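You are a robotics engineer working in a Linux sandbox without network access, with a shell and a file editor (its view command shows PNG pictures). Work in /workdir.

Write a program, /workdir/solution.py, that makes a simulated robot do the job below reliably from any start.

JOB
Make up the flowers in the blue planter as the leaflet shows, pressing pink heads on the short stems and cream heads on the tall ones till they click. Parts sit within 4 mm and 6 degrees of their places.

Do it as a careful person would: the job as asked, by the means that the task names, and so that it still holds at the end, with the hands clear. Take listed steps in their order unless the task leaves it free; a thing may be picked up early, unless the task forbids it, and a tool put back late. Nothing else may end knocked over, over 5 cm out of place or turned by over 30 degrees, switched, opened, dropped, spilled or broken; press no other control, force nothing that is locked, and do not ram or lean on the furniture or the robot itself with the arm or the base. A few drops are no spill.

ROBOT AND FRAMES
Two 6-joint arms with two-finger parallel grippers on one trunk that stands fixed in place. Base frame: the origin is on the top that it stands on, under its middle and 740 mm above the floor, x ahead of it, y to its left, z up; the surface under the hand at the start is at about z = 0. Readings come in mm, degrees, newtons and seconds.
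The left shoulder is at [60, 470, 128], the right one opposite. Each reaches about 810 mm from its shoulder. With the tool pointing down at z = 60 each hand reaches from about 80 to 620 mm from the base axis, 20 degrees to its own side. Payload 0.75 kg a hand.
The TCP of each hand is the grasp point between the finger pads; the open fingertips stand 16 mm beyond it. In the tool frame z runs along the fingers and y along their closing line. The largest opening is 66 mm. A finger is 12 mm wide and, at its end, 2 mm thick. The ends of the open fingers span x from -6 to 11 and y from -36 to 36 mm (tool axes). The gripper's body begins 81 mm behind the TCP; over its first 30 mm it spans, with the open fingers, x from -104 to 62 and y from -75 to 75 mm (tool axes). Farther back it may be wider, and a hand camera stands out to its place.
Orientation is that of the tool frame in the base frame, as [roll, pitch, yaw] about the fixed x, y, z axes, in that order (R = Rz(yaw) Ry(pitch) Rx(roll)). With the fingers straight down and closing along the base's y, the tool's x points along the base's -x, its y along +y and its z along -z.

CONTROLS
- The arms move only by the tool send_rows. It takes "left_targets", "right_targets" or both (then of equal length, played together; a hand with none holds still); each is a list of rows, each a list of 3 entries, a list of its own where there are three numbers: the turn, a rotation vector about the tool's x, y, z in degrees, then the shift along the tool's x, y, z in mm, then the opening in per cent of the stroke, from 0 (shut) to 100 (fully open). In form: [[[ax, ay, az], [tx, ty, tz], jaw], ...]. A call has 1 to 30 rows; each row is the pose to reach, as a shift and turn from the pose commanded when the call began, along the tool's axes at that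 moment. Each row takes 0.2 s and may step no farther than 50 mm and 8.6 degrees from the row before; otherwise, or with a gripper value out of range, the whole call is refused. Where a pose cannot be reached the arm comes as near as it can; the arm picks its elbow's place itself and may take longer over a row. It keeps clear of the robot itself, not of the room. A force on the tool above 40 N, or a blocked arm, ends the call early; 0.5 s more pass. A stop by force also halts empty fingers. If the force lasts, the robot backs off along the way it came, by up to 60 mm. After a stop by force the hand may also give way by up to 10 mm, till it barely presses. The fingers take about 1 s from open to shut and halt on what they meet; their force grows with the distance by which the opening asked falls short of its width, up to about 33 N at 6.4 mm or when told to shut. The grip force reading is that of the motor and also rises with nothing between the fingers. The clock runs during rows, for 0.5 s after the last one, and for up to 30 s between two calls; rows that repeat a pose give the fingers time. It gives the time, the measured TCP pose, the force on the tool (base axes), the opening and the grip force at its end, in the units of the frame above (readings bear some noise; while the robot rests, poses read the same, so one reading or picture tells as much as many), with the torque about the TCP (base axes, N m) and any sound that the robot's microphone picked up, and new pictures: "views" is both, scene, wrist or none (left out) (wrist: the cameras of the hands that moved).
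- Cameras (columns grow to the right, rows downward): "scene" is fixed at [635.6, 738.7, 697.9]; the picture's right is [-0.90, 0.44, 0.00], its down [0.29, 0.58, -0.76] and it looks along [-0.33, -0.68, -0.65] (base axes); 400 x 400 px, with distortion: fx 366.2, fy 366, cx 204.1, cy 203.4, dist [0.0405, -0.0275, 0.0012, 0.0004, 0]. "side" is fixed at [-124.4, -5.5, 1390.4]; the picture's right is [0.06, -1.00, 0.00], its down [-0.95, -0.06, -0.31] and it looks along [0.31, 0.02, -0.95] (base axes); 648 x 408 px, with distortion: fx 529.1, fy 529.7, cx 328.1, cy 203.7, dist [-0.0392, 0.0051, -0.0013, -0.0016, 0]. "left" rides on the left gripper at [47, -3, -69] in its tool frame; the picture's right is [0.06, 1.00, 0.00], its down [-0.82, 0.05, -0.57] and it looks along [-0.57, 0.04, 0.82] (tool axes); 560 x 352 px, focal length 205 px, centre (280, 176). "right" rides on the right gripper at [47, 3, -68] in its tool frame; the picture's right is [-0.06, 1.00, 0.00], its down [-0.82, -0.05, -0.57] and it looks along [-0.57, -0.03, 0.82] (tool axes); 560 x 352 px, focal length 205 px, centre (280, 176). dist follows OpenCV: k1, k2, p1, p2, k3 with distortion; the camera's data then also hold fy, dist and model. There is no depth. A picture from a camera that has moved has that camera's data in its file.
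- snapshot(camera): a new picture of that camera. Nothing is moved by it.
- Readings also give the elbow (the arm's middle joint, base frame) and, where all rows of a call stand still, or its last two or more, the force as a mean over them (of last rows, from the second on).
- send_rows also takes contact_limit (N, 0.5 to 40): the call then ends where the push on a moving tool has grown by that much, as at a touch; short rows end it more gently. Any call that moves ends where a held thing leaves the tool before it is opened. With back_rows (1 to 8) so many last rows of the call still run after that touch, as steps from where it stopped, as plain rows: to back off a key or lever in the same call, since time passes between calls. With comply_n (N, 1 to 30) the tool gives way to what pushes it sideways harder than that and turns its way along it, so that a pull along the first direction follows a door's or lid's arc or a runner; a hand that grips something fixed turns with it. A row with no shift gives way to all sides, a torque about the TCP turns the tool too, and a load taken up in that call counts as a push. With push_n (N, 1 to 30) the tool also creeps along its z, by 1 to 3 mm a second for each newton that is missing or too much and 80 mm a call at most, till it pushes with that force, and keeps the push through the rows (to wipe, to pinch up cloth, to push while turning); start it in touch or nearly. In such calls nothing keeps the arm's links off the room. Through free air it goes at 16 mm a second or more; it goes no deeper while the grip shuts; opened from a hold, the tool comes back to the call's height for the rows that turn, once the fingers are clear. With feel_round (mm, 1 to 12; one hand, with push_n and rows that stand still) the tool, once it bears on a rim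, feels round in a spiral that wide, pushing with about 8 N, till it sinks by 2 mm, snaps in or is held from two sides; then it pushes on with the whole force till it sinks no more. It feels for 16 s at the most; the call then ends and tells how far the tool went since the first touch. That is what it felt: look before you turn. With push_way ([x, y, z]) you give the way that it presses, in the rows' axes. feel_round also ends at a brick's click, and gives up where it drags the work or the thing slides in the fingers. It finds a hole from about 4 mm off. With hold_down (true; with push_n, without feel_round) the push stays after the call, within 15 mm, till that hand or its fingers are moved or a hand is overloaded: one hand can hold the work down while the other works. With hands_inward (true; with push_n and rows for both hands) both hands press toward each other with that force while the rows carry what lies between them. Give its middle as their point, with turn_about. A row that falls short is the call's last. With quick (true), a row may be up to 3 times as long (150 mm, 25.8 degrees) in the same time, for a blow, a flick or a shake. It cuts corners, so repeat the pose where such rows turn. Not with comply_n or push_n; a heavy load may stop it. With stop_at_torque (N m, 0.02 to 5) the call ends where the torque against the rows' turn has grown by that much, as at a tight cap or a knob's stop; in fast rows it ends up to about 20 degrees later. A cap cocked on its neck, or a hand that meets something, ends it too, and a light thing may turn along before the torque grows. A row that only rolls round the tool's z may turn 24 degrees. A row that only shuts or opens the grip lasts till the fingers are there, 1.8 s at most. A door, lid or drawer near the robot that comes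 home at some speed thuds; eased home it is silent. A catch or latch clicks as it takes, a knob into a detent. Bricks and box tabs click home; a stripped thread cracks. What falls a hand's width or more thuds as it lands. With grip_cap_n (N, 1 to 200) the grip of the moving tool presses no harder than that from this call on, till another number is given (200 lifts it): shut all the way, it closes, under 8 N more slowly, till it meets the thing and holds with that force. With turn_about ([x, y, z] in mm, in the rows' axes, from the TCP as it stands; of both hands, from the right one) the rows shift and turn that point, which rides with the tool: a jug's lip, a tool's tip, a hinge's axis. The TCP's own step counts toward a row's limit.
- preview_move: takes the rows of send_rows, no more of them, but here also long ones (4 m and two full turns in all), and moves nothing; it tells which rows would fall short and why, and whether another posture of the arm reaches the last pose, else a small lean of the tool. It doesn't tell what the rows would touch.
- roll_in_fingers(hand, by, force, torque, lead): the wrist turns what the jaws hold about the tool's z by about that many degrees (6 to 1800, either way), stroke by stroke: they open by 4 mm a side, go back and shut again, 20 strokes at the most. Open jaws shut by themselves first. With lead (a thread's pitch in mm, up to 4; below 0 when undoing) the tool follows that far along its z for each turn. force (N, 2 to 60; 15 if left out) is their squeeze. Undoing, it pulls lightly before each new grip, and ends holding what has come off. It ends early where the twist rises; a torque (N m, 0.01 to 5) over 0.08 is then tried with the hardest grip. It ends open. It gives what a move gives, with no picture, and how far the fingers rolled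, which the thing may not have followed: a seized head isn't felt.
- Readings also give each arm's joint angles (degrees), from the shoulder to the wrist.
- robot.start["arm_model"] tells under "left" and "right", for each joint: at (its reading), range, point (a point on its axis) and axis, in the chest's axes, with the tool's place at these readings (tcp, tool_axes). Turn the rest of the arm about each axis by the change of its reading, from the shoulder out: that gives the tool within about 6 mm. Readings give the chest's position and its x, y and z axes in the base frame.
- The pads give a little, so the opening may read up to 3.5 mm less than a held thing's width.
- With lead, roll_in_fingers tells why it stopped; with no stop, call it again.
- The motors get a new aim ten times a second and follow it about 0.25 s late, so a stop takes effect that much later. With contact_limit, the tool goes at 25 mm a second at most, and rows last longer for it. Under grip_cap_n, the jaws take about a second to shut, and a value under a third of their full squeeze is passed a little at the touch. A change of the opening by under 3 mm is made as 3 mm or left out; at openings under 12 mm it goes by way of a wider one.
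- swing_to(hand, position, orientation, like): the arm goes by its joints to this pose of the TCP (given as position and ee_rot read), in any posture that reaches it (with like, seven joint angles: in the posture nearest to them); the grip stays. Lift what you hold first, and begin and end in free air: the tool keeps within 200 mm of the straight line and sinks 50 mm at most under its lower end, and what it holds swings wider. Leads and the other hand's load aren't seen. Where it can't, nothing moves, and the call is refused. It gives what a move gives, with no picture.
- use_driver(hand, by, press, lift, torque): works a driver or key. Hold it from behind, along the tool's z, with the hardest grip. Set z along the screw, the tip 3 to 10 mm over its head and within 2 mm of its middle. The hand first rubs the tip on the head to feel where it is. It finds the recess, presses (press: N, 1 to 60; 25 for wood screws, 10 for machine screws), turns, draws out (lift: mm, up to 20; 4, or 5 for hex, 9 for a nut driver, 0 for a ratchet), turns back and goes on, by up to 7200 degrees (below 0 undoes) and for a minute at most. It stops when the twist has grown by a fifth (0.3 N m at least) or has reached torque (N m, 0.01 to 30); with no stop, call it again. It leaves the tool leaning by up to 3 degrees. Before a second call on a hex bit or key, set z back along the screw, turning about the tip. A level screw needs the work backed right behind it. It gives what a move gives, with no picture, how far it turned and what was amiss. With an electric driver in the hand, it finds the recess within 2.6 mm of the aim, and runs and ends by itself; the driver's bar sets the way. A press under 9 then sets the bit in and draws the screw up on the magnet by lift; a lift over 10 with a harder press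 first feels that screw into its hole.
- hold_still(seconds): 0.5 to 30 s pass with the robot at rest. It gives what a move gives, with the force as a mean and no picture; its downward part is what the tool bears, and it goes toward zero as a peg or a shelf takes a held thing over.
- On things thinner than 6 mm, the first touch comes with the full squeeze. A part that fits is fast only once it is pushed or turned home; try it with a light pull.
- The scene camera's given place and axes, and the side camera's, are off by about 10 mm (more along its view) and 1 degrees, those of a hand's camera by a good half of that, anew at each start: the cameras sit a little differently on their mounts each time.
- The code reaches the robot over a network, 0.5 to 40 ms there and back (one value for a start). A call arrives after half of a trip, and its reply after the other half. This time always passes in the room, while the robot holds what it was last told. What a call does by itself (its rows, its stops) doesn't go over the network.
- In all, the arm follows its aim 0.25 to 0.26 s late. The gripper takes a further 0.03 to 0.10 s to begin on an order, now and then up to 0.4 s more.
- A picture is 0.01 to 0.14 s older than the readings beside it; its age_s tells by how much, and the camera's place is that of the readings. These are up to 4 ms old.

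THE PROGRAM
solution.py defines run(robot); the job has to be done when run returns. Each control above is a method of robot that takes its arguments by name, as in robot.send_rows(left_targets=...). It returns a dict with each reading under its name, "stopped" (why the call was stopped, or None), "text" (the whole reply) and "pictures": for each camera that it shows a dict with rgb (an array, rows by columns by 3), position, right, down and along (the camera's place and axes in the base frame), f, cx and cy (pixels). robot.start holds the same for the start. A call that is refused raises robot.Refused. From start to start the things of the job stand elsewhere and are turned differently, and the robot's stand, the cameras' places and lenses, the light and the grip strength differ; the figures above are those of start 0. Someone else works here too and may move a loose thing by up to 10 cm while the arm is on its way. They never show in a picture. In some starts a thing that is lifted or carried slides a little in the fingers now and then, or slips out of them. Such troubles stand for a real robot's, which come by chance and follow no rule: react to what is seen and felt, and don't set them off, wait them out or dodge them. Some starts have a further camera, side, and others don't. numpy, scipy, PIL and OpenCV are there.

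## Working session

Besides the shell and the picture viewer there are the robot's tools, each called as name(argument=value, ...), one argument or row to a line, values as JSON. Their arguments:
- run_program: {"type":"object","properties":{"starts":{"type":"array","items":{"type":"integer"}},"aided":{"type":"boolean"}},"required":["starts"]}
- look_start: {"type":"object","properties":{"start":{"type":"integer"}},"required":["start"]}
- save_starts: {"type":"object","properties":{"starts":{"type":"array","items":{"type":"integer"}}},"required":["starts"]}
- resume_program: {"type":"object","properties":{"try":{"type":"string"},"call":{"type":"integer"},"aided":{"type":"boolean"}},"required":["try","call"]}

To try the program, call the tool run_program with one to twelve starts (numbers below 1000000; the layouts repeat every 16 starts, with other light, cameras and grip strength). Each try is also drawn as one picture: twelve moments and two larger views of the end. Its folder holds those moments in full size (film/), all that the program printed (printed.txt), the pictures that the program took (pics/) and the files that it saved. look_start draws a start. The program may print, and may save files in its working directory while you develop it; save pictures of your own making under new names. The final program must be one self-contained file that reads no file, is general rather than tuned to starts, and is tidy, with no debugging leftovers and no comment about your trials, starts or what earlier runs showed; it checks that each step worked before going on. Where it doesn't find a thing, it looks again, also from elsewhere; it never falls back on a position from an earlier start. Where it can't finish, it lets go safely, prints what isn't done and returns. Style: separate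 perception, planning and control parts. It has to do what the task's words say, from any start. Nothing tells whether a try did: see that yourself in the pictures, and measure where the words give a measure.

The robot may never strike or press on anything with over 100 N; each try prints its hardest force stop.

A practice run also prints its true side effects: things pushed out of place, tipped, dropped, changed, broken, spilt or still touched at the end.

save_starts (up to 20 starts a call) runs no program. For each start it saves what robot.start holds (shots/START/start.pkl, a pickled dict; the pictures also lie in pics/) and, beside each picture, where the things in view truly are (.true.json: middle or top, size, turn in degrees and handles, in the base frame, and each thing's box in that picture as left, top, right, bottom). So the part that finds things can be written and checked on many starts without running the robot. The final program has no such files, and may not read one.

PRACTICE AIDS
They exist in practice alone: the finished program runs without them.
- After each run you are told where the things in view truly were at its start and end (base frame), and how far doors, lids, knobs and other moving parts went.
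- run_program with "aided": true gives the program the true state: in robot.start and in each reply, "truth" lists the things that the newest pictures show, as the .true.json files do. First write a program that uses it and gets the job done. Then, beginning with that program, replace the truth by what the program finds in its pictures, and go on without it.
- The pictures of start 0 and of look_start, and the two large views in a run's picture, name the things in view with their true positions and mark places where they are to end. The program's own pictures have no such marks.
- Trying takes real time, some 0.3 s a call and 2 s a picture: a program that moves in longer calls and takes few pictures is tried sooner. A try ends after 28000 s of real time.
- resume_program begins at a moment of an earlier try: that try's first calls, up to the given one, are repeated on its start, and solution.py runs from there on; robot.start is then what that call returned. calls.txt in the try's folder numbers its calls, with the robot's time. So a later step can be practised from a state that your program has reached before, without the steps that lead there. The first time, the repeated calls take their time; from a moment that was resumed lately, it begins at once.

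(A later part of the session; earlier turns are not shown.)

```bash
cd /workdir && cat src/h_arm.py src/i_rig.py
```

```text
from g_plan import *
# ======================================================================================
# Control: one arm
# ======================================================================================

ROW_SHIFT, ROW_TURN, ROWS_PER_CALL = 47.0, 8.3 * DEG, 30
JOINT_STIFFNESS = np.array([145, 250, 400, 55, 113, 30]) * 1000.0


class Setback(Exception):
    """A step has not worked; where tells round which point things should be looked at again."""

    def __init__(self, text, where=None):
        super().__init__(text)
        self.where = where


def dead_band(hand, q):
    """The middle and the half width of the lead that each joint's aim needs before the joint moves."""
    _, _, wrist, tool = arm_frames(hand, q)
    reach = (0.6 * wrist[:3, 3] + 0.4 * tool[:3, 3] - shoulder(hand)) @ heading(q[0])
    return (np.array([0, -0.1 - 0.003 * reach, -0.2, 0, -0.05, 0]) * DEG,
            np.array([0.1, 0.1 + 0.0019 * abs(reach), 0.35, 0.2, 0.25, 0.2]) * DEG)


def row_cost(a, b):
    far, angle = pose_gap(a, b)
    return max(far / ROW_SHIFT, angle / ROW_TURN)


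class Arm:
    """Moves an arm along paths given in joint readings, leading its soft joints by what they lag."""

    def __init__(self, link, hand):
        self.link, self.model, self.hand = link, link.models[hand], hand
        self.jaw = 100 * min(self.opening / FULL_OPENING, 1.0)
        self.aim, self.aim_known, self.trust_lead, self.creeping = self.q, False, False, False
        self.held = None

    @property
    def q(self):
        return read_joints(self.link.reply, self.hand)

    @property
    def tool(self):
        return self.model.tool(self.q)

    @property
    def opening(self):
        return self.link.reply[self.hand + '_width']

    @property
    def force(self):
        return np.array(self.link.reply[self.hand + '_force'])

    @property
    def load(self):
        return self.held.balls() if self.held else NO_LOAD

    def solids(self):
        return self.model.solids(self.q, self.opening, self.load)

    def take_up_aim(self):
        """Where the command is not known, as after a stop, commands the pose at which the arm rests."""
        if not self.aim_known:
            aim = self.q + dead_band(self.hand, self.q)[0]
            target = forward(self.hand, aim)
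            with contextlib.suppress(Setback):
                self.link.call('swing_to', hand=self.hand, position=target[:3, 3].tolist(),
                               orientation=Rotation.from_matrix(target[:3, :3]).as_euler('xyz', True).tolist())
                self.aim, self.aim_known, self.trust_lead = aim, True, False

    def lead(self):
        """Where each joint's aim lies in its dead band (-1 to 1), and by how much beyond that band."""
        middle, half = dead_band(self.hand, self.q)
        lead = self.aim - self.q - middle
        side = np.clip(lead / half, -1, 1)
        return side, (lead - side * half) * self.trust_lead

    def aims_for(self, path):
        (side, extra), last, aims = self.lead(), self.q, []
        for q in path:
            side = np.clip(side + (q - last) / (0.05 * DEG), -1, 1)
            extra = extra * np.exp(-np.abs(q - last).max() / (60 * DEG))
            middle, half = dead_band(self.hand, q)
            aims.append(q + middle + side * half + extra)
            last = q
        return aims

    def send(self, aims, **options):
        """Sends joint aims as rows; false if the robot cut them short."""
        steps, self.creeping = [], False
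        for before, after in zip([self.aim] + aims, aims):
            count = max(1, int(np.ceil(row_cost(forward(self.hand, before), forward(self.hand, after)))))
            steps += list(np.linspace(before, after, count + 1)[1:])
        for first in range(0, len(steps), ROWS_PER_CALL):
            part = np.array(steps[first:first + ROWS_PER_CALL])
            rows = [[(turn_vector(row[:3, :3]) / DEG).tolist(), row[:3, 3].tolist(), self.jaw]
                    for row in inverse(forward(self.hand, self.aim)) @ forward(self.hand, part)]
            reply = self.link.call('send_rows', **{self.hand + '_targets': rows}, **options)
            self.aim = part[-1]
            if reply['stopped'] or any('out of reach' in key for key in reply):
                self.aim, self.aim_known = self.q, False
                return False
        return True

    def follow(self, path, **options):
        """One row for each of the path's postures."""
        self.take_up_aim()
        done = self.send(self.aims_for(path), **options)
        self.trust_lead = True
        return done

    def travel(self, corners, pace=0.85):
        """Goes through the postures on straight joint lines, easing in and out of each."""
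        path = []
        for a, b in zip([self.q] + list(corners), corners):
            fine = np.linspace(a, b, 25)
            tools = forward(self.hand, fine)
            reached = np.cumsum([0] + [max(row_cost(*pair), np.abs(b - a).max() / (240 * DEG), 1e-6)
                                       for pair in zip(tools, tools[1:])])
            count = int(np.ceil(reached[-1] / pace)) + 2
            speed = np.minimum(1, 0.35 * np.minimum(np.arange(1, count + 1), np.arange(count, 0, -1)))
            at = np.cumsum(speed) / speed.sum() * reached[-1]
            path += list(np.stack([np.interp(at, reached, joint) for joint in fine.T], 1))
        return self.follow(path)

    def go_straight(self, target, step=12.0, **options):
        """Moves the tool on a straight line by step mm a row; false if that can't be done."""
        path = self.model.joints(pose_line(self.tool, target, step), self.q[4] < 0)
        if not np.all(np.abs(np.diff(np.vstack([self.q, path]), axis=0)) < 30 * DEG):
            return False
        return self.follow(path, **options)

    def nudge(self, shift):
        """Shifts the aim a little."""
        self.take_up_aim()
        return self.send([joints_for(self.hand, shifted(forward(self.hand, self.aim), shift), self.aim[4] < 0)])

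    def take_up_slack(self, way):
        """Leads the shoulder and the elbow most of the way through their dead bands, so as to go off along a way."""
        self.take_up_aim()
        q = self.q
        change = joints_for(self.hand, shifted(forward(self.hand, q), way), q[4] < 0) - q
        toward = np.sign(change) * (np.abs(change) > 0.02 * DEG) * [0, 1, 1, 0, 0, 0]
        slack = toward * np.maximum(0.6 - toward * self.lead()[0], 0) * dead_band(self.hand, q)[1]
        if np.abs(slack).max() > 0.15 * DEG:
            self.send([self.aim + slack])

    def creep(self, point, goal, way, step=3.0, resistance=8.0):
        """Brings a point of the tool frame to a goal along a way, by steps that also take out the sideways error.

        False if it is held up, that is, if it stays where it is while the push grows by more than the resistance.
        """
        if not self.creeping:
            self.take_up_slack(way)
        first = -self.force @ way
        most, reached = first + resistance + 4, (goal - carry(self.tool, point)) @ way
        for _ in range(40):
            miss, push = goal - carry(self.tool, point), -self.force @ way
            ahead = miss @ way
            log('      creep', miss, self.force)  # dev
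            if ahead < 0.5:
                self.creeping = True
                return True
            if ahead < reached - 0.6 * step:
                most, reached = min(push, first + 10) + resistance, ahead
            aside = miss - ahead * way
            pace = step * max(1 / (1 + (norm(aside) / step) ** 4), 0.3)
            if push > most or not self.nudge(0.6 * aside + min(ahead + 0.3, pace) * way):
                break
        return False

    def lean(self, force):
        """Adds to the joints' aims what it takes for the tool to press by so much more without giving way."""
        q = self.q
        slope = (forward(self.hand, q + 1e-5 * np.eye(6))[:, :3, 3] - forward(self.hand, q)[:3, 3]) / 1e-5
        return self.send([self.aim + slope @ force / JOINT_STIFFNESS] * 2)

    def relax(self):
        """Takes back the joints' lead, so that the tool presses on nothing."""
        self.take_up_aim()
        self.send([self.q + dead_band(self.hand, self.q)[0]] * 2)

    def grip(self, opening):
        """Sets the fingers to an opening in mm; 0 shuts them with full force."""
        self.take_up_aim()
        self.jaw = float(np.clip(100 * opening / FULL_OPENING, 0, 100))
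        self.send([self.aim] * 3)

    def push_down(self, force, **options):
        """Lets the tool creep downward until it presses with the force."""
        self.take_up_aim()
        way = forward(self.hand, self.aim)[:3, :3].T @ -UP
        self.send([self.aim] * 3, push_n=force, push_way=way.tolist(), **options)
        self.aim, self.aim_known = self.q, False

    def look(self):
        return View(self.link.models, self.hand, self.link.picture(self.hand))


class Link:
    """The robot, with its latest readings and a count of the clicks that it has heard."""

    def __init__(self, robot):
        self.robot, self.reply, self.clicks = robot, robot.start, 0
        self.models = {hand: ArmModel(hand, robot.start) for hand in SIDE}

    def call(self, name, **arguments):
        try:
            self.reply = getattr(self.robot, name)(**arguments)
        except self.robot.Refused as refusal:
            raise Setback(f'the robot refused a move: {refusal}') from None
        self.clicks += any(word in str(self.reply.get('heard')) for word in ('snap', 'click'))
        return self.reply

    def picture(self, camera):
        self.reply = {**self.reply, **self.robot.snapshot(camera=camera)}
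        return self.reply
from h_arm import *
# ======================================================================================
# Control: both arms in the room, and looking about with their cameras
# ======================================================================================

# Postures (of the left arm) from which the cameras see all of the table, high above anything on it.
SURVEY = np.array([
    [-33, -39, 112, 15, 78, 120], [-68, -16, 92, 25, 77, 121], [-69, 3, 71, 41, 101, 97], [-32, 14, 58, -24, 87, 78],
    [4, 7, 60, 2, 97, 81], [14, -25, 97, 3, 101, 124], [35, -40, 113, -35, 89, 15], [15, -26, 109, -45, 100, -69],
    [46, -24, 108, -47, 92, -111], [98, -23, 108, -43, 101, -85], [65, -16, 102, -40, 76, -107],
    [36, -2, 86, -37, 79, -91], [-22, 25, 51, -50, 99, -78], [-23, 9, 74, -44, 82, -123],
    [-57, -24, 105, -39, 70, -106], [-96, -29, 100, 22, 94, -93], [-112, -34, 111, 40, 92, -70]]) * DEG
RAISE = np.array([0, -14, 4, 0, 0, 0]) * DEG


class Rig:
    """Both arms, and what is known of the room."""

    def __init__(self, robot):
        self.link = Link(robot)
        self.arms = {hand: Arm(self.link, hand) for hand in SIDE}
        self.room = self.planner = None
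        self.chance = np.random.default_rng(0)

    @property
    def holder(self):
        return next((arm for arm in self.arms.values() if arm.held), None)

    def other(self, arm):
        return self.arms[OTHER[arm.hand]]

    def check_hold(self, arm):
        """Raises a setback if the arm has lost what it held."""
        if arm.held:
            least, most = HELD_WIDTH[family(arm.held.kind)]
            if not least < arm.opening < most:
                lost, arm.held = Thing(arm.held.kind, arm.tool @ arm.held.frame), None
                raise Setback(f'the {lost.kind} is not in the fingers', lost.middle)

    def expect(self, arm, done, text):
        self.check_hold(arm)
        if not done:
            raise Setback(f'the {arm.hand} arm was held up {text}')

    def route(self, arm, goal):
        """The corners of a free way to a posture, if need be through the parked one; None if there is none."""
        upright = arm.held.axis if arm.held and arm.held.kind == 'block' else None
        space = self.planner.space(arm.hand, (), self.other(arm).solids())
        way = functools.partial(space.route, opening=arm.opening, load=arm.load, upright=upright)
        corners, parked = way(arm.q, goal), mirrored(arm.hand, PARK)
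        if corners is None and not np.allclose(goal, parked):
            onward = way(parked, goal)
            out = onward and way(arm.q, parked)
            corners = out and out + onward
        return corners

    def move(self, arm, goal, corners=None):
        """Takes an arm to a posture by a free way; it goes on where a row merely falls short."""
        for tries_left in (2, 1, 0):
            if np.abs(arm.q - goal).max() < 1.5 * DEG:
                return
            corners = corners or self.route(arm, goal)
            if corners is None:
                raise Setback(f'the {arm.hand} arm has no free way')
            log('move', arm.hand, (np.array(corners) / DEG).round().astype(int).tolist())  # dev
            done, corners = arm.travel(corners, 0.6 if arm.held else 0.85), None
            log('   off', (arm.q - goal) / DEG)  # dev
            self.expect(arm, done or tries_left and not self.link.reply['stopped'], 'on its way')
            if done:
                return

    def slide(self, arm, tool, step=12.0):
        """Takes the tool to a pose on a straight line."""
        self.expect(arm, arm.go_straight(tool, step), 'on a straight move')

    def park(self, arm):
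        self.move(arm, mirrored(arm.hand, PARK))

    def screens(self, skip=(), arms=()):
        """What may hide something from a camera."""
        return (self.room.TRUNK + [solid for thing in self.room.things if thing not in skip for solid in thing.solids()]
                + [solid for arm in arms for solid in arm.model.solids(arm.q, arm.opening)])

    def turn_to(self, arm, sight):
        """Brings a free hand to where its camera has this sight; false if there is no such place."""
        other = self.other(arm)
        screens = self.screens(sight.skip, [other]) + self.room.sheets
        for posture in self.planner.viewpoints(arm.hand, sight, screens, other.solids(), arm.q):
            corners = self.route(arm, posture)
            if corners:
                if arm.opening < FULL_OPENING - 4:
                    arm.grip(FULL_OPENING)
                self.move(arm, posture, corners)
                log('viewpoint', arm.hand, (carry(arm.tool, arm.model.mount[:3, 3]) - sight.points.mean(0)).round())  # dev
                return True
        return False

    def sweep(self, jitter):
        """Pictures from all the survey postures, each moved at random by about so many degrees."""
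        views = []
        for arm in self.arms.values():
            if not arm.held:
                arm.grip(FULL_OPENING)
                for posture in SURVEY:
                    change = self.chance.normal(size=6) * jitter * DEG * [1, 0, 0, 1, 1, 2]
                    self.expect(arm, arm.travel([mirrored(arm.hand, posture + change)]), 'while looking about')
                    views.append(arm.look())
                self.expect(arm, arm.travel([mirrored(arm.hand, PARK)]), 'while looking about')
        return views

    def first_survey(self):
        """Calibrates the arms by the pictures of a sweep, and finds the room and the parts in them."""
        for arm in self.arms.values():
            self.expect(arm, arm.travel([arm.q + RAISE]), 'while rising')
        for arm in self.arms.values():
            self.expect(arm, arm.travel([mirrored(arm.hand, PARK)]), 'while rising')
        views = self.sweep(0)
        if not Calibration(list(self.link.models.values()), views).fit():
            views += self.sweep(3)
            if not Calibration(list(self.link.models.values()), views).fit():
                raise Setback('the cameras could not be calibrated')
        for hand, model in self.link.models.items():
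            model.table_colour = measure_table_colour([view for view in views if view.hand == hand])
        self.room = Room(views)
        self.room.take_in(views, WORK_LOW, WORK_HIGH)
        self.level_on_table(views)
        self.room.mark_out()
        self.planner = Planner(self.link.models, self.room)

    def level_on_table(self, views):
        """Makes the table the level zero, going by the block, whose height is known."""
        for block in self.room.of_kind('block'):
            height = fit_thing(block, views, 3).frame[2, 3]
            log('table at', height)  # dev
            if block.axis[2] > 0.999 and abs(height) < 8:
                for model in self.link.models.values():
                    model.footing = shifted(model.footing, -height * UP)
                for thing in self.room.things:
                    thing.frame = shifted(thing.frame, -height * UP)
                    thing.settled()

    def take_in(self, views, low, high):
        self.room.take_in(views, low, high, [arm.held.kind for arm in self.arms.values() if arm.held])
        self.room.mark_out()

    def survey(self):
        """Looks over all of the table again."""
        for arm in self.arms.values():
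            self.park(arm)
        self.take_in(self.sweep(3), WORK_LOW, WORK_HIGH)

    def views_of(self, sight, most):
        """Pictures from several sides, taken by the free hands, the nearer one first."""
        views, target, slopes = [], sight.points.mean(0), np.array(sight.slopes)
        for arm in self.arms.values():
            self.park(arm)
        for arm in sorted(self.arms.values(), key=lambda arm: norm(shoulder(arm.hand) - target)):
            for change in (0, -20, 15, -10)[:most // 2 + 1]:
                sight.slopes = slopes + change
                if not arm.held and len(views) < most and self.turn_to(arm, sight):
                    views.append(arm.look())
                    sight.used.append(views[-1].eye)
            self.park(arm)
        return views

    def look_around(self, point, radius=150.0):
        """Looks from several sides at what lies round a point; false if there are too few places to do so from."""
        centre, reach = np.r_[point[:2], 30], np.array([radius, radius, 1e3])
        points = centre + np.vstack([0 * UP, radius / 2 * heading(np.arange(4) * np.pi / 2)])
        views = self.views_of(Sight(points, (270, 330, 400, 480), (60, 48, 72)), 6)
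        if len(views) >= 3:
            self.take_in(views, np.maximum(centre - reach, WORK_LOW), np.minimum(centre + reach, WORK_HIGH))
        log('found', [(t.kind, t.middle.round(), t.axis.round(2)) for t in self.room.things if norm(t.middle - centre) < radius * 1.4 and not t.fitted])  # dev
        return len(views) >= 3
```

```bash
cd /workdir && cat src/f_room.py src/b_parts.py
```

```text
from e_find import *
# ======================================================================================
# Perception: what else is in the room
# ======================================================================================

WORK_LOW, WORK_HIGH = np.array([-60.0, -600, 0]), np.array([800.0, 830, 200])
CELL = 5.0
PLAN = lattice([-300, -950, 0], [950, 950, 0], CELL)[:, :, 0]
CLUTTER_HEIGHT, SAFE_HEIGHT = 35.0, 270.0


class Footprint:
    """All that lies over some cells of the plan, up to a height."""

    def __init__(self, cells, height):
        outside, inside = ndimage.distance_transform_edt(~cells), ndimage.distance_transform_edt(cells)
        self.apart = CELL * (outside - inside + cells - 0.5)
        self.low, self.high = np.full(3, -np.inf), np.array([np.inf, np.inf, height])

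    def distance(self, points):
        cell = np.clip((points[:, :2] - PLAN[0, 0, :2]) / CELL + 0.5, 0, np.array(self.apart.shape) - 1).astype(int)
        out = np.c_[self.apart[cell[:, 0], cell[:, 1]], points[:, 2] - self.high[2]]
        return norm(np.maximum(out, 0)) + np.minimum(out.max(-1), 0)


def cells_round(points, margin):
    """The cells of the plan within a margin of the points' convex hull."""
    mask = np.ones(PLAN.shape[:2], np.uint8)
    corners = np.round((points[:, :2] - PLAN[0, 0, :2]) / CELL).astype(np.int32)
    cv2.fillConvexPoly(mask, cv2.convexHull(np.ascontiguousarray(corners[:, ::-1])), 0)
    return cv2.distanceTransform(mask, cv2.DIST_L2, 5) * CELL <= margin


def bare_table(views):
    """The cells of the plan that look like the table in most pictures."""
    seen = []
    for view in views:
        pixels = view.project(PLAN)[0]
        tint = sample(cv2.GaussianBlur(np.dstack(tints(view)), (0, 0), 1), pixels) / np.float32([0.2, 0.045, 0.09])
        seen.append(np.where(sample(open_mask(view), pixels)[..., None] > 0, tint, np.inf).astype(np.float16))
        view.cache.pop('tints')
    seen = np.sort(seen, 0)
    count = np.isfinite(seen).sum(0, keepdims=True)
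    usual = np.nan_to_num(np.take_along_axis(seen, count // 2 * (count > 1), 0)[0].astype(float), posinf=99)
    x, y = (PLAN[..., 0] - 300) / 500, PLAN[..., 1] / 850
    terms = np.stack([x ** i * y ** j for i in range(4) for j in range(4 - i)], -1)
    core = np.hypot(x, y) < 0.6
    bare = core & (norm(usual) < 1.3)
    for _ in range(6):
        shading = terms @ np.linalg.lstsq(terms[bare], usual[bare], rcond=None)[0]
        labels = ndimage.label(ndimage.binary_opening(norm(usual - shading) < 1, np.ones((3, 3))))[0]
        bare = np.isin(labels, labels[core & (labels > 0)])
    return bare


def feature_cloud(views):
    """Points in space for all features that two pictures agree on."""
    points = []
    for a, b in itertools.combinations(views, 2):
        pairs = match(a, b)
        rays = np.stack([a.rays(features(a)[0][pairs[:, 0]]), b.rays(features(b)[0][pairs[:, 1]])], 1)
        eyes = np.broadcast_to([a.eye, b.eye], rays.shape)
        met = meet(eyes, rays)
        sharp = (rays[:, 0] * rays[:, 1]).sum(1) < np.cos(8 * DEG)
        points.append(met[sharp & (norm(unit(met[:, None] - eyes) - rays).max(1) < 0.003)])
    return np.vstack(points)


def largest_cluster(points, gap):
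    near = cKDTree(points).query_pairs(gap, output_type='ndarray')
    labels = connected_components(coo_matrix((np.ones(len(near)), near.T), (len(points),) * 2))[1]
    return labels == np.bincount(labels).argmax()


def find_sheets(cloud):
    """Solids for the printed sheets that stand on the table, each folded like a tent."""
    points = np.unique(np.round(cloud[(cloud[:, 2] > 60) & (cloud[:, 2] < 400)] / 5), axis=0) * 5
    chance, sheets = np.random.default_rng(0), []
    while len(points) > 40:
        first = chance.integers(len(points), size=400)
        near = cKDTree(points).query(points[first], 40)[1]
        a, b, c = points[first], points[near[:, 25]], points[near[:, 39]]
        normals = unit(np.cross(b - a, c - a))
        on_plane = (np.abs(normals @ points.T - (normals * a).sum(1)[:, None]) < 6) & (norm(normals) > 0.5)[:, None]
        members = np.flatnonzero(on_plane[on_plane.sum(1).argmax()])
        for _ in range(3):
            members = members[largest_cluster(points[members], 50)]
            middle = points[members].mean(0)
            normal = np.linalg.svd(points[members] - middle, full_matrices=False)[2][-1]
            face, members = points[members], np.flatnonzero(np.abs((points - middle) @ normal) < 6)
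        if len(face) < 40:
            break
        level = unit(np.cross(UP, normal))
        axes = np.c_[level, np.cross(normal, level), normal]
        local = (face - middle) @ axes
        low, high = local.min(0) * [1, 1, 0.5] - [20, 100, 0], local.max(0) * [1, 1, 0.5] + [20, 20, 0]
        front = pose(middle + axes @ (low + high) / 2, axes)
        ridge = pose(middle + high[1] * axes[:, 1] + (low + high)[0] / 2 * level)
        back = ridge @ pose(rotation=axis_turn(2, np.pi)) @ inverse(ridge) @ front
        sheets += [Solid(frame, (high - low) / 2) for frame in (front, back)]
        points = points[clearance(sheets, points, 30) > 25]
    return sheets


def find_rack(stems, was):
    """The frame of the rack in which upright stems stand, as near as may be to where it was; None if unclear."""
    feet = np.array([stem.at(25) * [1, 1, 0] for stem in stems])
    best, best_score = None, min(len(stems), 6) - 0.5 if was is not None else 5.5
    for a, b in itertools.combinations(range(len(stems)), 2):
        for hole_a, hole_b in itertools.product(RACK_HOLES[stems[a].kind], RACK_HOLES[stems[b].kind]):
            axes = axis_turn(2, bearing(feet[b] - feet[a]) - bearing(hole_b - hole_a))
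            frame = pose((feet[a] + feet[b] - axes @ (hole_a + hole_b)) / 2, axes)
            misses = np.array([norm(carry(frame, RACK_HOLES[stem.kind]) - foot).min()
                               for stem, foot in zip(stems, feet)])
            score = (misses < 6).sum() - np.minimum(misses, 6).mean() / 100
            if was is not None:
                score -= np.dot(pose_gap(frame, was), [1e-3, 0.1])
            if score > best_score:
                best, best_score = frame, score
    return best


class Room:
    """The parts, and everything else that the arms have to keep clear of."""

    # The robot's own post, which leans back, with its foot and its head, and the plates under the arms.
    TRUNK = [Solid(pose([-78, 0, 310], axis_turn(1, -18 * DEG)), [0, 0, 270], 26),
             Solid(pose([0, 0, 20]), [0, 0, 35], 47), Solid(pose([-125, 0, 650]), [45, 20, 50], 30),
             *(Solid(pose(shoulder(hand) * [1, 1, 0]), [78, 78, 8], 14) for hand in SIDE)]

    def __init__(self, views):
        self.things, self.rack, self.clutter, self.unknown = [], None, None, None
        self.sheets = find_sheets(feature_cloud(views))
        self.covered = ndimage.binary_opening(~bare_table(views), np.ones((7, 7)))

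    def may_hold_part(self, points):
        return (clearance(self.sheets, points, 20) > 12) & (norm(points[:, :2]) > 50)

    def mark_out(self):
        """Tells the parts from the clutter, and the work area round them from the unknown beyond it."""
        racked = [thing for thing in self.things if 'stem' in thing.kind and thing.axis[2] > 0.9 and not thing.fitted]
        rack = find_rack(racked, self.rack)
        if rack is not None:
            self.rack = rack
            self.covered &= ~cells_round(carry(rack, RACK_SIZE * lattice([-0.5] * 3, [0.5] * 3, 1).reshape(-1, 3)), 20)
        for thing in self.things:
            if thing not in racked:
                self.covered &= ~cells_round(thing.corners, 15)
        self.covered = ndimage.binary_opening(self.covered, np.ones((6, 6)))
        if racked and rack is None:
            self.covered |= cells_round(np.array([thing.at(0) for thing in racked]), 28)
        corners = np.vstack([thing.corners for thing in self.things] + [[shoulder(hand) for hand in SIDE]])
        known = cells_round(corners, 190) & (PLAN[..., 0] < max(corners[:, 0].max() + 35, 620)) | (PLAN[..., 0] < 300)
        self.clutter, self.unknown = Footprint(self.covered, CLUTTER_HEIGHT), Footprint(~known, SAFE_HEIGHT)

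    def solids(self, skip=()):
        """Everything but the table and the clutter."""
        rack = [] if self.rack is None else [Solid(shifted(self.rack, RACK_SIZE * UP / 2), RACK_SIZE / 2)]
        return (self.TRUNK + self.sheets + rack + [self.unknown]
                + [solid for thing in self.things if thing not in skip for solid in thing.solids()])

    def of_kind(self, kind):
        return [thing for thing in self.things if thing.kind == kind]

    def arrangement(self):
        """The planter and all that has been fitted into it."""
        return [thing for thing in self.things if thing.fitted or thing.kind == 'planter']

    def move_arrangement(self, thing, frame):
        """Moves the whole arrangement so that one of its parts gets this frame."""
        change = frame @ inverse(thing.frame)
        for member in self.arrangement():
            member.frame = change @ member.frame

    def take_in(self, views, low, high, in_hand=()):
        """Finds anew the loose parts whose middles lie in a box of space; in_hand names the kinds that are held."""
        def inside(thing):
            return np.all((thing.middle[:2] > low[:2]) & (thing.middle[:2] < high[:2]))

        evidence = Evidence(views)
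        seated = any(block.fitted for block in self.of_kind('block'))
        for kind in ('block',) if seated else ('planter', 'block'):
            known = self.of_kind(kind)
            if kind in in_hand or known and not inside(known[0]):
                continue
            found = find_box(evidence, kind, low - 150, high + 150, PLANTER_FLOOR * seated)
            if found and known and known[0] in self.arrangement():
                self.move_arrangement(known[0], laid_level(found.frame, known[0].frame))
            elif found or kind == 'block' and not seated:
                self.things = [thing for thing in self.things if thing not in known] + [found] * bool(found)
        self.things = [thing for thing in self.things
                       if thing.fitted or thing.kind in ('planter', 'block') or not inside(thing)]
        for thing in self.things:
            if thing.kind not in ('planter', 'block'):
                evidence.explain(thing)
        for found in find_small_parts(evidence, low, high, self.may_hold_part):
            if not any(found.same_as(thing) for thing in self.things):
                self.things.append(found)


def laid_level(frame, like):
    """The frame, level and at the height of another, and turned half round if that is more like it."""
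    angle = bearing(like[:3, 0]) + wrap(bearing(frame[:3, 0]) - bearing(like[:3, 0]), np.pi)
    return pose([*frame[:2, 3], like[2, 3]], axis_turn(2, angle))
from a_geom import *
# ======================================================================================
# The parts. Each one's frame has its origin at the foot and its z toward the top.
# ======================================================================================

PLANTER_SIZE = np.array([272.0, 74.0, 44.0])
BLOCK_SIZE = np.array([256.0, 58.0, 50.0])
PLANTER_FLOOR, PLANTER_RIM = 8.0, 42.0
FRONT_HOLES = np.array([[x, -16.0, 0] for x in range(-105, 106, 35)])
BACK_HOLES = np.array([[x, 16.0, 0] for x in range(-105, 106, 70)])
HOLES = np.vstack([FRONT_HOLES, BACK_HOLES])
LENGTH = {'planter': 44.0, 'block': 50.0, 'sprig': 122.0, 'short stem': 134.0, 'tall stem': 181.0,
          'pink head': 40.0, 'cream head': 40.0}
STEM_RADIUS, STALK_RADIUS, PEG_LENGTH, BARE_STALK = 3.3, 3.0, 10.0, 66.0
BOWL_HEIGHT, BOWL_RADIUS = 26.0, 21.0
RACK_SIZE = np.array([244.0, 166.0, 31.0])
RACK_HOLES = {'short stem': np.array([[x, 0.0, 0] for x in (-66, 0, 66)]),
              'tall stem': np.array([[x, 58.0, 0] for x in (-99, -33, 33, 99)])}


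class Piece:
    """A convex piece of a part, whose colour names what sets its outline off.

    A mark is seen only from above (1) or only from below (-1). The true outline may be off by the roughness.
    """

    def __init__(self, corners, colour, mark=0, roughness=0.0):
        self.corners, self.colour, self.mark, self.roughness = np.array(corners, float), colour, mark, roughness


def lathe(profile, colour, mark=0, at=(0, 0, 0), roughness=0.0):
    """A round piece, from (height, radius) pairs."""
    ring = heading(np.arange(20) * np.pi / 10)
    return Piece(np.vstack([at + z * UP + radius * ring for z, radius in profile]), colour, mark, roughness)


def slab(size, profile, rounding, colour):
    """A box with round upright edges, from (height, inset) pairs."""
    arcs = [(np.sign(heading(start + 45 * DEG)), heading(start + np.linspace(0, 90, 4) * DEG))
            for start in np.arange(4) * 90 * DEG]
    return Piece(np.vstack([corner * (size / 2 - rounding) + (rounding - inset) * arc + z * UP
                            for z, inset in profile for corner, arc in arcs]), colour)


def stem_shape(length):
    return [lathe([(0, 2.8), (1.5, STEM_RADIUS), (length - PEG_LENGTH, STEM_RADIUS)], 'green'),
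            lathe([(length - PEG_LENGTH, 2.2), (length - 1, 2.2), (length, 1.5)], 'green')]


def head_shape(colour):
    bowl = [(12, 12), (16, 17.2), (21, 20.4), (BOWL_HEIGHT, BOWL_RADIUS), (33, 18.5), (38, 12)]
    return [lathe([(0, 7), (11, 7)], 'green'), lathe([(0, 2.5)], 'dark', -1), lathe([(12.5, 11)], 'green', -1, roughness=3),
            lathe([(37, 3.8)], 'yellow', 1, roughness=2), lathe(bowl, colour, roughness=2.5)]


SHAPES = {
    'planter': [slab(PLANTER_SIZE, [(0, 2), (2, 0), (39.5, 0), (41.5, 2)], 8, 'blue')],
    'block': [slab(BLOCK_SIZE, [(0, 0), (49, 0), (50, 1)], 1.5, 'oak')]
    + [lathe([(BLOCK_SIZE[2], 3.3)], 'dark', 1, hole) for hole in HOLES],
    'sprig': [lathe([(0, 2.6), (1, STALK_RADIUS), (BARE_STALK + 10, STALK_RADIUS)], 'green'),
              lathe([(BARE_STALK, 4), (88, 21), (108, 21), (122, 8)], None)],
    'short stem': stem_shape(LENGTH['short stem']),
    'tall stem': stem_shape(LENGTH['tall stem']),
    'pink head': head_shape('pink'),
    'cream head': head_shape('cream'),
}
# Off the table, a cream bowl may be seen against anything.
RAISED_SHAPES = {**SHAPES, 'cream head': head_shape('pale')}

# Swollen boxes (middle, half sizes, radius) that fill each part.
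BULK = {
    'planter': [((0, 0, 4), (133, 34, 1), 3)] + [((0, y, 22), (133, 1, 19), 3) for y in (-33, 33)]
    + [((x, 0, 22), (1, 34, 19), 3) for x in (-132, 132)],
    'block': [((0, 0, 25), (124, 25, 21), 4)],
    'sprig': [((0, 0, 40), (0, 0, 36.5), 3.5)]
    + [((0, 0, z), (0, 0, 0), radius) for z, radius in ((72, 10), (84, 14), (100, 23))],
    **{kind: [((0, 0, LENGTH[kind] / 2), (0, 0, LENGTH[kind] / 2 - 3.5), 3.5)] for kind in RACK_HOLES},
    **{kind: [((0, 0, 7), (0, 0, 0), 7), ((0, 0, 23), (0, 0, 0), 20)] for kind in ('pink head', 'cream head')},
}


def family(kind):
    return kind.split()[-1]


class Thing:
    """A part, where it is believed to be, whether it has been fitted, and if so, whether it went home."""

    def __init__(self, kind, frame):
        self.kind, self.frame, self.fitted, self.home = kind, frame, False, True

    @property
    def axis(self):
        return self.frame[:3, 2]

    def at(self, height):
        """The point on its axis so far from its foot."""
        return self.frame[:3, 3] + height * self.axis

    @property
    def middle(self):
        return self.at(LENGTH[self.kind] / 2)

    @property
    def corners(self):
        return carry(self.frame, np.vstack([piece.corners for piece in SHAPES[self.kind]]))

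    def settled(self):
        """Puts right what can't be: a head at rest that leans a little, a part that reaches into the table."""
        if 'head' in self.kind and abs(self.axis[2]) > 0.96:
            axis = UP * np.sign(self.axis[2])
            self.frame = upright_frame(self.at(BOWL_HEIGHT) - BOWL_HEIGHT * axis, axis)
        self.frame = shifted(self.frame, max(0, -self.corners[:, 2].min()) * UP)
        return self

    def same_as(self, other):
        """Whether both take up the same space."""
        return family(self.kind) == family(other.kind) and norm(self.middle - other.middle) < 25

    def solids(self):
        return [Solid(self.frame @ pose(middle), half, radius) for middle, half, radius in BULK[self.kind]]

    def balls(self):
        """Balls (x, y, z, radius) that fill it."""
        balls = []
        for middle, half, radius in BULK[self.kind]:
            spans = [np.linspace(-h, h, 1 + int(np.ceil(h / 8))) for h in half]
            balls += [[*carry(self.frame, np.add(middle, spot)), radius] for spot in itertools.product(*spans)]
        return np.array(balls)
```

```bash
cd /workdir && cat src/e_find.py
```

```text
from d_fit import *
# ======================================================================================
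# Perception: finding the parts
# ======================================================================================

LEAST_AGREEMENT = 0.35


def open_mask(view):
    """One where neither the fingers nor an arm are in the camera's way, else zero."""
    mask = clear_mask(view).astype(np.uint8)
    for hand, model in view.models.items():
        centres, radii = model.balls(view.joints[hand], view.openings[hand])
        first = HAND_BALLS if hand == view.hand else 0
        for pixel, depth, radius in zip(*view.project(centres[first:]), radii[first:]):
            if depth > radius and np.abs(pixel).max() < 2000:
                size = 1.1 * radius * view.focal / depth * np.sqrt(norm(view.local_rays(pixel)))
                cv2.circle(mask, pixel.astype(int), int(size + 2), 0, -1)
    return mask


class Evidence:
    """Tells for points in space by how many pictures a colour is borne out there, less those that deny it."""

    NEUTRAL, SCALE = 70, 200.0

    def __init__(self, views):
        self.views, self.maps = views, {}
        for view in views:
            mask = open_mask(view)
            for colour in ('stalk', 'leaf', 'pink', 'cream', 'oak', 'blue'):
                amount = (self.SCALE * COLOURS[colour](*tints(view))).astype(np.uint8)
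                self.maps.setdefault(colour, []).append(np.where(mask, amount, np.uint8(self.NEUTRAL)))
            view.cache.pop('tints')

    def support(self, colour, points, slack=0, shown=None):
        """slack widens the colour by so many pixels; shown(eye) tells which points a camera can see."""
        flat = np.zeros(((points.size // 1500 + 1) * 500, 3), np.float32)
        flat[:points.size // 3] = points.reshape(-1, 3)
        total = np.zeros(points.shape[:-1], np.float32)
        for view, image in zip(self.views, self.maps[colour]):
            if slack:
                image = cv2.dilate(image, np.ones((2 * slack + 1, 2 * slack + 1), np.uint8))
            x, y, depth = cv2.split(cv2.transform(flat.reshape(-1, 500, 3), inverse(view.camera)[:3]))
            scale = np.float32(view.focal) / np.maximum(depth, np.float32(1e-3))
            amount = cv2.remap(image, x * scale + np.float32(view.centre[0]), y * scale + np.float32(view.centre[1]),
                               cv2.INTER_LINEAR, borderValue=self.NEUTRAL)
            vote = (amount - np.float32(self.NEUTRAL)) * np.minimum(scale * 2.3, 1) ** 2 * (depth > 40)
            total += vote.ravel()[:total.size].reshape(total.shape) * (1 if shown is None else shown(view.eye))
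        return total / self.SCALE

    def peaks(self, colour, low, high, least):
        """Points of a 3 mm lattice with at least this support."""
        coarse = lattice(low, high, 9.0).reshape(-1, 3)
        coarse = coarse[self.support(colour, coarse, 4) > least]
        fine = (coarse[:, None] + lattice([-3] * 3, [3] * 3, 3.0).reshape(-1, 3)).reshape(-1, 3)
        return fine[self.support(colour, fine) > least]

    def explain(self, thing):
        """Makes the pixels that a known thing covers count neither for nor against anything else."""
        for k, view in enumerate(self.views):
            for piece in SHAPES[thing.kind]:
                pixels, depth = view.project(carry(thing.frame, piece.corners))
                if depth.min() > 20:
                    hull = cv2.convexHull(pixels.astype(np.float32)).round().astype(np.int32)
                    for images in self.maps.values():
                        cv2.fillConvexPoly(images[k], hull, self.NEUTRAL)
                        cv2.polylines(images[k], [hull], True, self.NEUTRAL, 4)


def fit_thing(thing, views, reach, slack=1.0, screens=(), shapes=SHAPES):
    """Fits a loose thing to the views that see it best; slack scales how far it may be off."""
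    def closeness(view):
        pixel, depth = view.project(thing.middle)
        return (depth > 30) * sample(clear_mask(view), pixel[None, None])[0, 0] / norm(view.eye - thing.middle)

    spread = {'planter': [4, 4, 1, 0.2, 0.2, 2], 'block': [4, 4, 2, 1, 1, 2]}.get(thing.kind, [3, 3, 3, 4, 4, 0.1])
    above = -np.inf
    if thing.kind == 'planter':
        above = thing.at(35)[2]
    elif 'stem' in thing.kind and thing.axis[2] > 0.95:
        above = thing.at(55)[2]
    best = sorted(views, key=closeness, reverse=True)[:10]
    return Fit(shapes[thing.kind], thing.frame, best, slack * np.array(spread),
               (0, 0, LENGTH[thing.kind] / 2), thing.frame[:3, :3], above=above, screens=screens).run(reach)


def refit_thing(thing, view, reach, screens):
    """Fits a loose thing to a picture from near by; a head may turn out to lie another way round."""
    best = fit_thing(thing, [view], reach, 1.0, screens, RAISED_SHAPES)
    if 'head' in thing.kind and best.evenness < 0.8:
        bowl, least = carry(best.frame, BOWL_HEIGHT * UP), best.evenness + 0.12
        for axis in np.vstack([UP, -UP, sphere_directions(40)]):
            fit = fit_thing(Thing(thing.kind, upright_frame(bowl - BOWL_HEIGHT * axis, axis)), [view], 4, 1.5, screens,
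                            RAISED_SHAPES)
            if fit.evenness > least:
                best, least = fit, fit.evenness
    return best


def best_fit(kind, frames, views, reach, slack):
    fit = max((fit_thing(Thing(kind, frame), views, reach, slack) for frame in frames), key=lambda f: f.agreement)
    return Thing(kind, fit.frame).settled(), fit.agreement


def find_box(evidence, kind, low, high, foot=0.0):
    """The planter or the block, as the patch of its colour and size; None if there is none."""
    colour, size, level = ('blue', PLANTER_SIZE, 36) if kind == 'planter' else ('oak', BLOCK_SIZE, 46)
    spots = lattice([*low[:2], foot + level], [*high[:2], foot + level], 4.0)[:, :, 0]
    support = np.clip(evidence.support(colour, spots), -2, 2)
    found = []
    for angle in np.arange(0, 180, 4) * DEG:
        local = np.abs(lattice([-160, -160, 0], [160, 160, 0], 4.0)[:, :, 0] @ axis_turn(2, angle))
        outside = (local - size / 2)[..., :2].max(2)
        kernel = (outside < 0) - 0.6 * ((outside > 8) & (outside < 24))
        score = cv2.filter2D(support, -1, kernel / (outside < 0).sum(), borderType=cv2.BORDER_CONSTANT)
        found.append((score.max(), angle, spots.reshape(-1, 3)[score.argmax()] - level * UP))
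    score, angle, centre = max(found, key=lambda entry: entry[0])
    if score < 0.7:
        return None
    frames = [pose(centre + shift * heading(angle), axis_turn(2, angle + flip))
              for shift in (0, -14, 14, -28, 28) for flip in (0, np.pi)[:1 + (kind == 'block')]]
    thing, agreement = best_fit(kind, frames, evidence.views, 10, 1.5)
    return thing if agreement > 0.25 else None


def trace_line(evidence, point):
    """The green line through a point: a point on it, its direction, and its two ends from there."""
    ways = sphere_directions(700)
    way = ways[evidence.support('stalk', point + ways[:, None] * np.arange(-6, 43, 4)[:, None]).sum(1).argmax()]
    along = np.arange(-201, 202, 3.0)
    for _ in range(3):
        across = lattice([-4, -4, 0], [4, 4, 0], 2.0).reshape(-1, 3) @ turn_between(UP, way).T
        spots = point + along[:, None, None] * way + across
        support = evidence.support('stalk', spots)
        summed = np.cumsum(support.max(1) - 0.3 * support[len(along) // 2].max())
        first, last = summed[:len(along) // 2].argmin() + 1, len(along) // 2 + summed[len(along) // 2:].argmax()
        spots, weight = spots[first:last + 1].reshape(-1, 3), np.maximum(support[first:last + 1].ravel(), 1e-3) ** 2
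        ends = point + along[[first, last], None] * way
        if along[last] - along[first] < 30:
            break
        middle = np.average(spots, 0, weight)
        way = np.linalg.eigh(np.cov(spots.T, aweights=weight))[1][:, 2]
        point = middle + (point - middle) @ way * way
    return point, way, np.sort((ends - point) @ way)


def name_rod(evidence, point, way, ends):
    """What a green line is: a sprig, a stem or (None) neither."""
    if ends[1] - ends[0] < 40:
        return None, 0
    along = np.arange(-250, 251, 2.0)
    ring = 9 * heading(np.arange(6) * np.pi / 3) @ turn_between(UP, way).T
    line = point + along[:, None] * way
    stalk, leaves = evidence.support('stalk', line), np.median(evidence.support('leaf', line[:, None] + ring), 1)
    sprigs = []
    for sign in (1, -1):
        for foot in along[np.abs(along - ends[int(sign < 0)]) < 40]:
            height = sign * (along - foot)
            leafy = leaves[(height > 80) & (height < 110)].mean()
            bare = stalk[(height > 0) & (height < BARE_STALK)].mean() - 0.3 * stalk[np.abs(height + 7) < 7].mean()
            sprigs.append((leafy + bare, leafy, upright_frame(point + foot * way, sign * way)))
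    _, leafy, frame = max(sprigs, key=lambda entry: entry[0])
    if leafy > 0.3:
        return best_fit('sprig', [frame], evidence.views, 3, 1)
    bottom, top = sorted(point + ends[:, None] * way, key=lambda end: end[2])
    way, length = unit(top - bottom), ends[1] - ends[0]
    between = (LENGTH['short stem'] + LENGTH['tall stem']) / 2
    if way[2] > 0.95 and top[2] > 120:
        kind = 'short stem' if top[2] - 7 < between else 'tall stem'
        return best_fit(kind, [upright_frame(top - LENGTH[kind] * way, way)], evidence.views, 4, 1)
    if length > 100:
        kind = 'short stem' if length < between else 'tall stem'
        frames = [upright_frame((top + bottom - sign * LENGTH[kind] * way) / 2, sign * way) for sign in (1, -1)]
        return best_fit(kind, frames, evidence.views, 4, 1)
    return None, 0


def name_head(evidence, point, heights):
    """The head that has the point on its axis at one of these heights; None if there is no bowl."""
    axes = np.vstack([UP, -UP, sphere_directions(150)])
    axes, feet = np.vstack([axes] * len(heights)), np.vstack([point - height * axes for height in heights])
    possible = (feet + 25 * axes)[:, 2] > 10
    if not possible.any():
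        return None, 0
    axes, feet = axes[possible], feet[possible]
    centres = feet + 25 * axes
    green = (evidence.support('stalk', feet + 37 * axes, 1, lambda eye: (unit(eye - centres) * axes).sum(1) > 0.45)
             + evidence.support('stalk', feet + 5 * axes, 0, lambda eye: (unit(eye - centres) * axes).sum(1) < 0.35))
    rings = np.array([15 * heading(np.arange(8) * np.pi / 4) @ turn_between(UP, axis).T for axis in axes])
    pink, cream = (evidence.support(colour, centres[:, None] + rings).mean(1) for colour in ('pink', 'cream'))
    kind, bowl = ('pink head', pink) if pink.max() > 0.5 * max(cream.max(), 1) else ('cream head', cream)
    score, frames = np.where(bowl > 0, green + bowl, -np.inf), []
    while len(frames) < 4 and score.max() > 0:
        best = score.argmax()
        frames.append(upright_frame(feet[best], axes[best]))
        score[(axes @ axes[best] > 0.9) & (norm(feet - feet[best]) < 20)] = -np.inf
    return best_fit(kind, frames, evidence.views, 4, 1.5) if frames else (None, 0)


def find_small_parts(evidence, low, high, allowed):
    """Sprigs, stems and heads in a box of space, the clearest first; allowed(points) rules places out."""
    things = []
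    for colour, size, heights in (('stalk', 8, (36, 7)), ('pink', 25, (25,))):
        spots = evidence.peaks(colour, low, high, 0.9)
        spots = spots[allowed(spots) & ((colour == 'stalk') | (spots[:, 2] < 90))]
        for _ in range(40):
            support = evidence.support(colour, spots)
            spots, support = spots[support > 0.9], support[support > 0.9]
            if not len(spots):
                break
            spot, thing, agreement = spots[support.argmax()], None, 0
            if colour == 'stalk':
                thing, agreement = name_rod(evidence, *trace_line(evidence, spot))
            if agreement < LEAST_AGREEMENT and spot[2] < 110:
                near = norm(spots - spot) < size
                thing, agreement = name_head(evidence, np.average(spots[near], 0, support[near] ** 4), heights)
            if agreement >= LEAST_AGREEMENT and not any(thing.same_as(other) for other in things):
                things.append(thing)
                evidence.explain(thing)
            spots = spots[norm(spots - spot) > 1.7 * size]
    return things


def between_pads(kind, frame):
    """A part's frame in the tool's, as shut fingers make it: centred and, unless it is round, squared up."""
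    grip = carry(inverse(frame), GRIP_POINT) * UP
    if kind == 'block':
        square = turn_between(frame[:3, 1], EY * np.sign(frame[1, 1]))
    else:
        square = turn_between(frame[:3, 2], frame[:3, 2] * [1, 'head' in kind, 1])
    return pose(carry(frame, grip) * [1, 0, 1], square @ frame[:3, :3]) @ pose(-grip)


# How a held part may have slipped, the likeliest first: how unlikely that is, its swivel between the fingers
# (degrees), and its slides along itself and toward the fingertips (mm).
SLIPS = sorted((abs(angle) / 300 + abs(slide) / 120 + out / 100, angle, slide, out) for angle, slide, out in
               itertools.product((0, -9, 9, -20, 20, -34, 34, -50, 50), (0, -5, 5, -11, 11, -19, 19), (0, 7)))


def find_held(held, hand, view, screens, by_foot):
    """Fits a held part, in its hand's tool frame, to the other hand's picture; None if that doesn't show it well.

    by_foot asks that the part's lower end be seen as well.
    """
    tool = view.models[hand].tool(view.joints[hand])
    need = by_foot * {'block': 0, 'head': 0.3}.get(family(held.kind), 0.65)
    spread, axes = [3, 3, 3, 1.5, 4, 1], np.eye(3)
    if 'head' in held.kind:
        # A bowl may sit askew in any way, but a picture only tells its turn about the line of sight.
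        spread, axes = [3, 3, 3, 1.5, 1.5, 7], turn_between(UP, carry(inverse(tool), view.eye) - held.middle)
    best, best_score = None, 0.45
    for doubt, angle, slide, out in SLIPS:
        frame = (pose(GRIP_POINT + out * UP, axis_turn(1, angle * DEG)) @ pose(-GRIP_POINT)
                 @ held.frame @ pose(slide * UP))
        fit = Fit(RAISED_SHAPES[held.kind], frame, [view], spread, carry(inverse(frame), GRIP_POINT) * UP, axes, tool,
                  screens=screens).run(5)
        score = fit.agreement * (1 - need * (1 - fit.end_seen(0))) * min(len(fit.hits) / 20, 1) - doubt
        if score > best_score:
            best, best_score = fit, score
        if best_score > max(0.65 - 2 * doubt, 0.5):
            break
    return best


def find_base(base, seat, view, screens):
    """Fits the part that another is to go into or onto, near the seat; None if the picture doesn't show it there."""
    if 'stem' not in base.kind:
        fit = Fit(SHAPES[base.kind], base.frame, [view], [3, 3, 3, 0.4, 0.4, 1], seat, screens=screens,
                  above=base.at(LENGTH[base.kind] - 9)[2]).run(6)
        return fit if fit.agreement > 0.5 else None
    for rise in (0, -4, 4):
        fit = Fit(SHAPES[base.kind], shifted(base.frame, rise * UP), [view], [3, 3, 3, 1, 1, 0.1], seat,
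                  above=carry(base.frame, seat)[2] - 40, screens=screens).run(6)
        if fit.agreement > 0.5 and fit.end_seen(seat[2]) > 0.6:
            return fit
    return None


def shows_part(view, part, screens):
    """Whether a picture shows a part where it is believed to be; None if it shows too little of that place."""
    fit = Fit(RAISED_SHAPES[part.kind], part.frame, [view], [2.5, 2.5, 2.5, 1, 1, 1], screens=screens).run(5)
    log('shows', part.kind, round(fit.agreement, 2), len(fit.hits), fit.moved[:3])  # dev
    show('fitted', (view, fit.frame, fit))  # dev
    return None if len(fit.hits) < 8 else bool(fit.agreement > 0.4)


class Gauge:
    """Where a held part's foot has to go, in its arm's own terms.

    Each picture shows both the foot and its seat, so that the errors of the camera's place cancel out;
    what the pictures tell across their lines of sight is put together.
    """

    def __init__(self, held, base, seat):
        self.part, self.base, self.seat = Thing(held.kind, held.frame), Thing(base.kind, base.frame), seat
        self.foot, self.goal, self.last = held.at(0), carry(base.frame, seat), None
        self.doubt = (3 + 0.025 * norm(self.foot)) ** 2 * np.eye(3)

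    @property
    def spread(self):
        """How far the goal may be off sideways."""
        return np.sqrt(np.linalg.eigvalsh(self.doubt[:2, :2])[1])

    def add(self, eye, part, base):
        """Takes in the fits of the part and of its base to one picture."""
        tool = part.carrier
        foot, axes = carry(tool, self.foot), tool[:3, :3]
        if self.last is not None:
            self.doubt += (0.1 + 0.015 * norm(foot - self.last)) ** 2 * np.eye(3)
        across = upright_frame(foot, foot - eye)[:3, :2].T
        news = across @ (foot - (tool @ part.frame)[:3, 3] + carry(base.frame, self.seat) - self.goal)
        noise = axes @ part.doubt_at(np.zeros(3)) @ axes.T + base.doubt_at(self.seat)
        noise = across @ noise @ across.T + np.diag([0.6, 0.15]) ** 2
        if news @ np.linalg.solve(across @ self.doubt @ across.T + noise, news) > 20:
            log('   surprise', news)  # dev
            self.doubt += 9 * np.eye(3)
        gain = self.doubt @ across.T @ np.linalg.inv(across @ self.doubt @ across.T + noise)
        self.goal, self.doubt, self.last = self.goal + gain @ news, self.doubt - gain @ across @ self.doubt, foot
        self.part.frame, self.base.frame = part.frame, base.frame
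        log('   goal', self.goal, 'change', gain @ news, 'sd', self.spread, 'tilt', (tool @ part.frame)[:2, 2] / DEG)  # dev

    def depth(self, tool):
        """How far below its seat the foot is."""
        return self.goal[2] - carry(tool, self.foot)[2]

    def over_seat(self, tool, height):
        """The tool pose that holds the part upright so high over its seat; a block also lines up with its base."""
        axes = (tool @ self.part.frame)[:3, :3]
        change = turn_between(axes[:, 2], UP)
        if self.part.kind == 'block':
            change = axis_turn(2, wrap(bearing(self.base.frame[:3, 0]) - bearing(change @ axes[:, 0]), np.pi)) @ change
        return pose(self.goal + height * UP, change @ tool[:3, :3]) @ pose(-self.foot)
```

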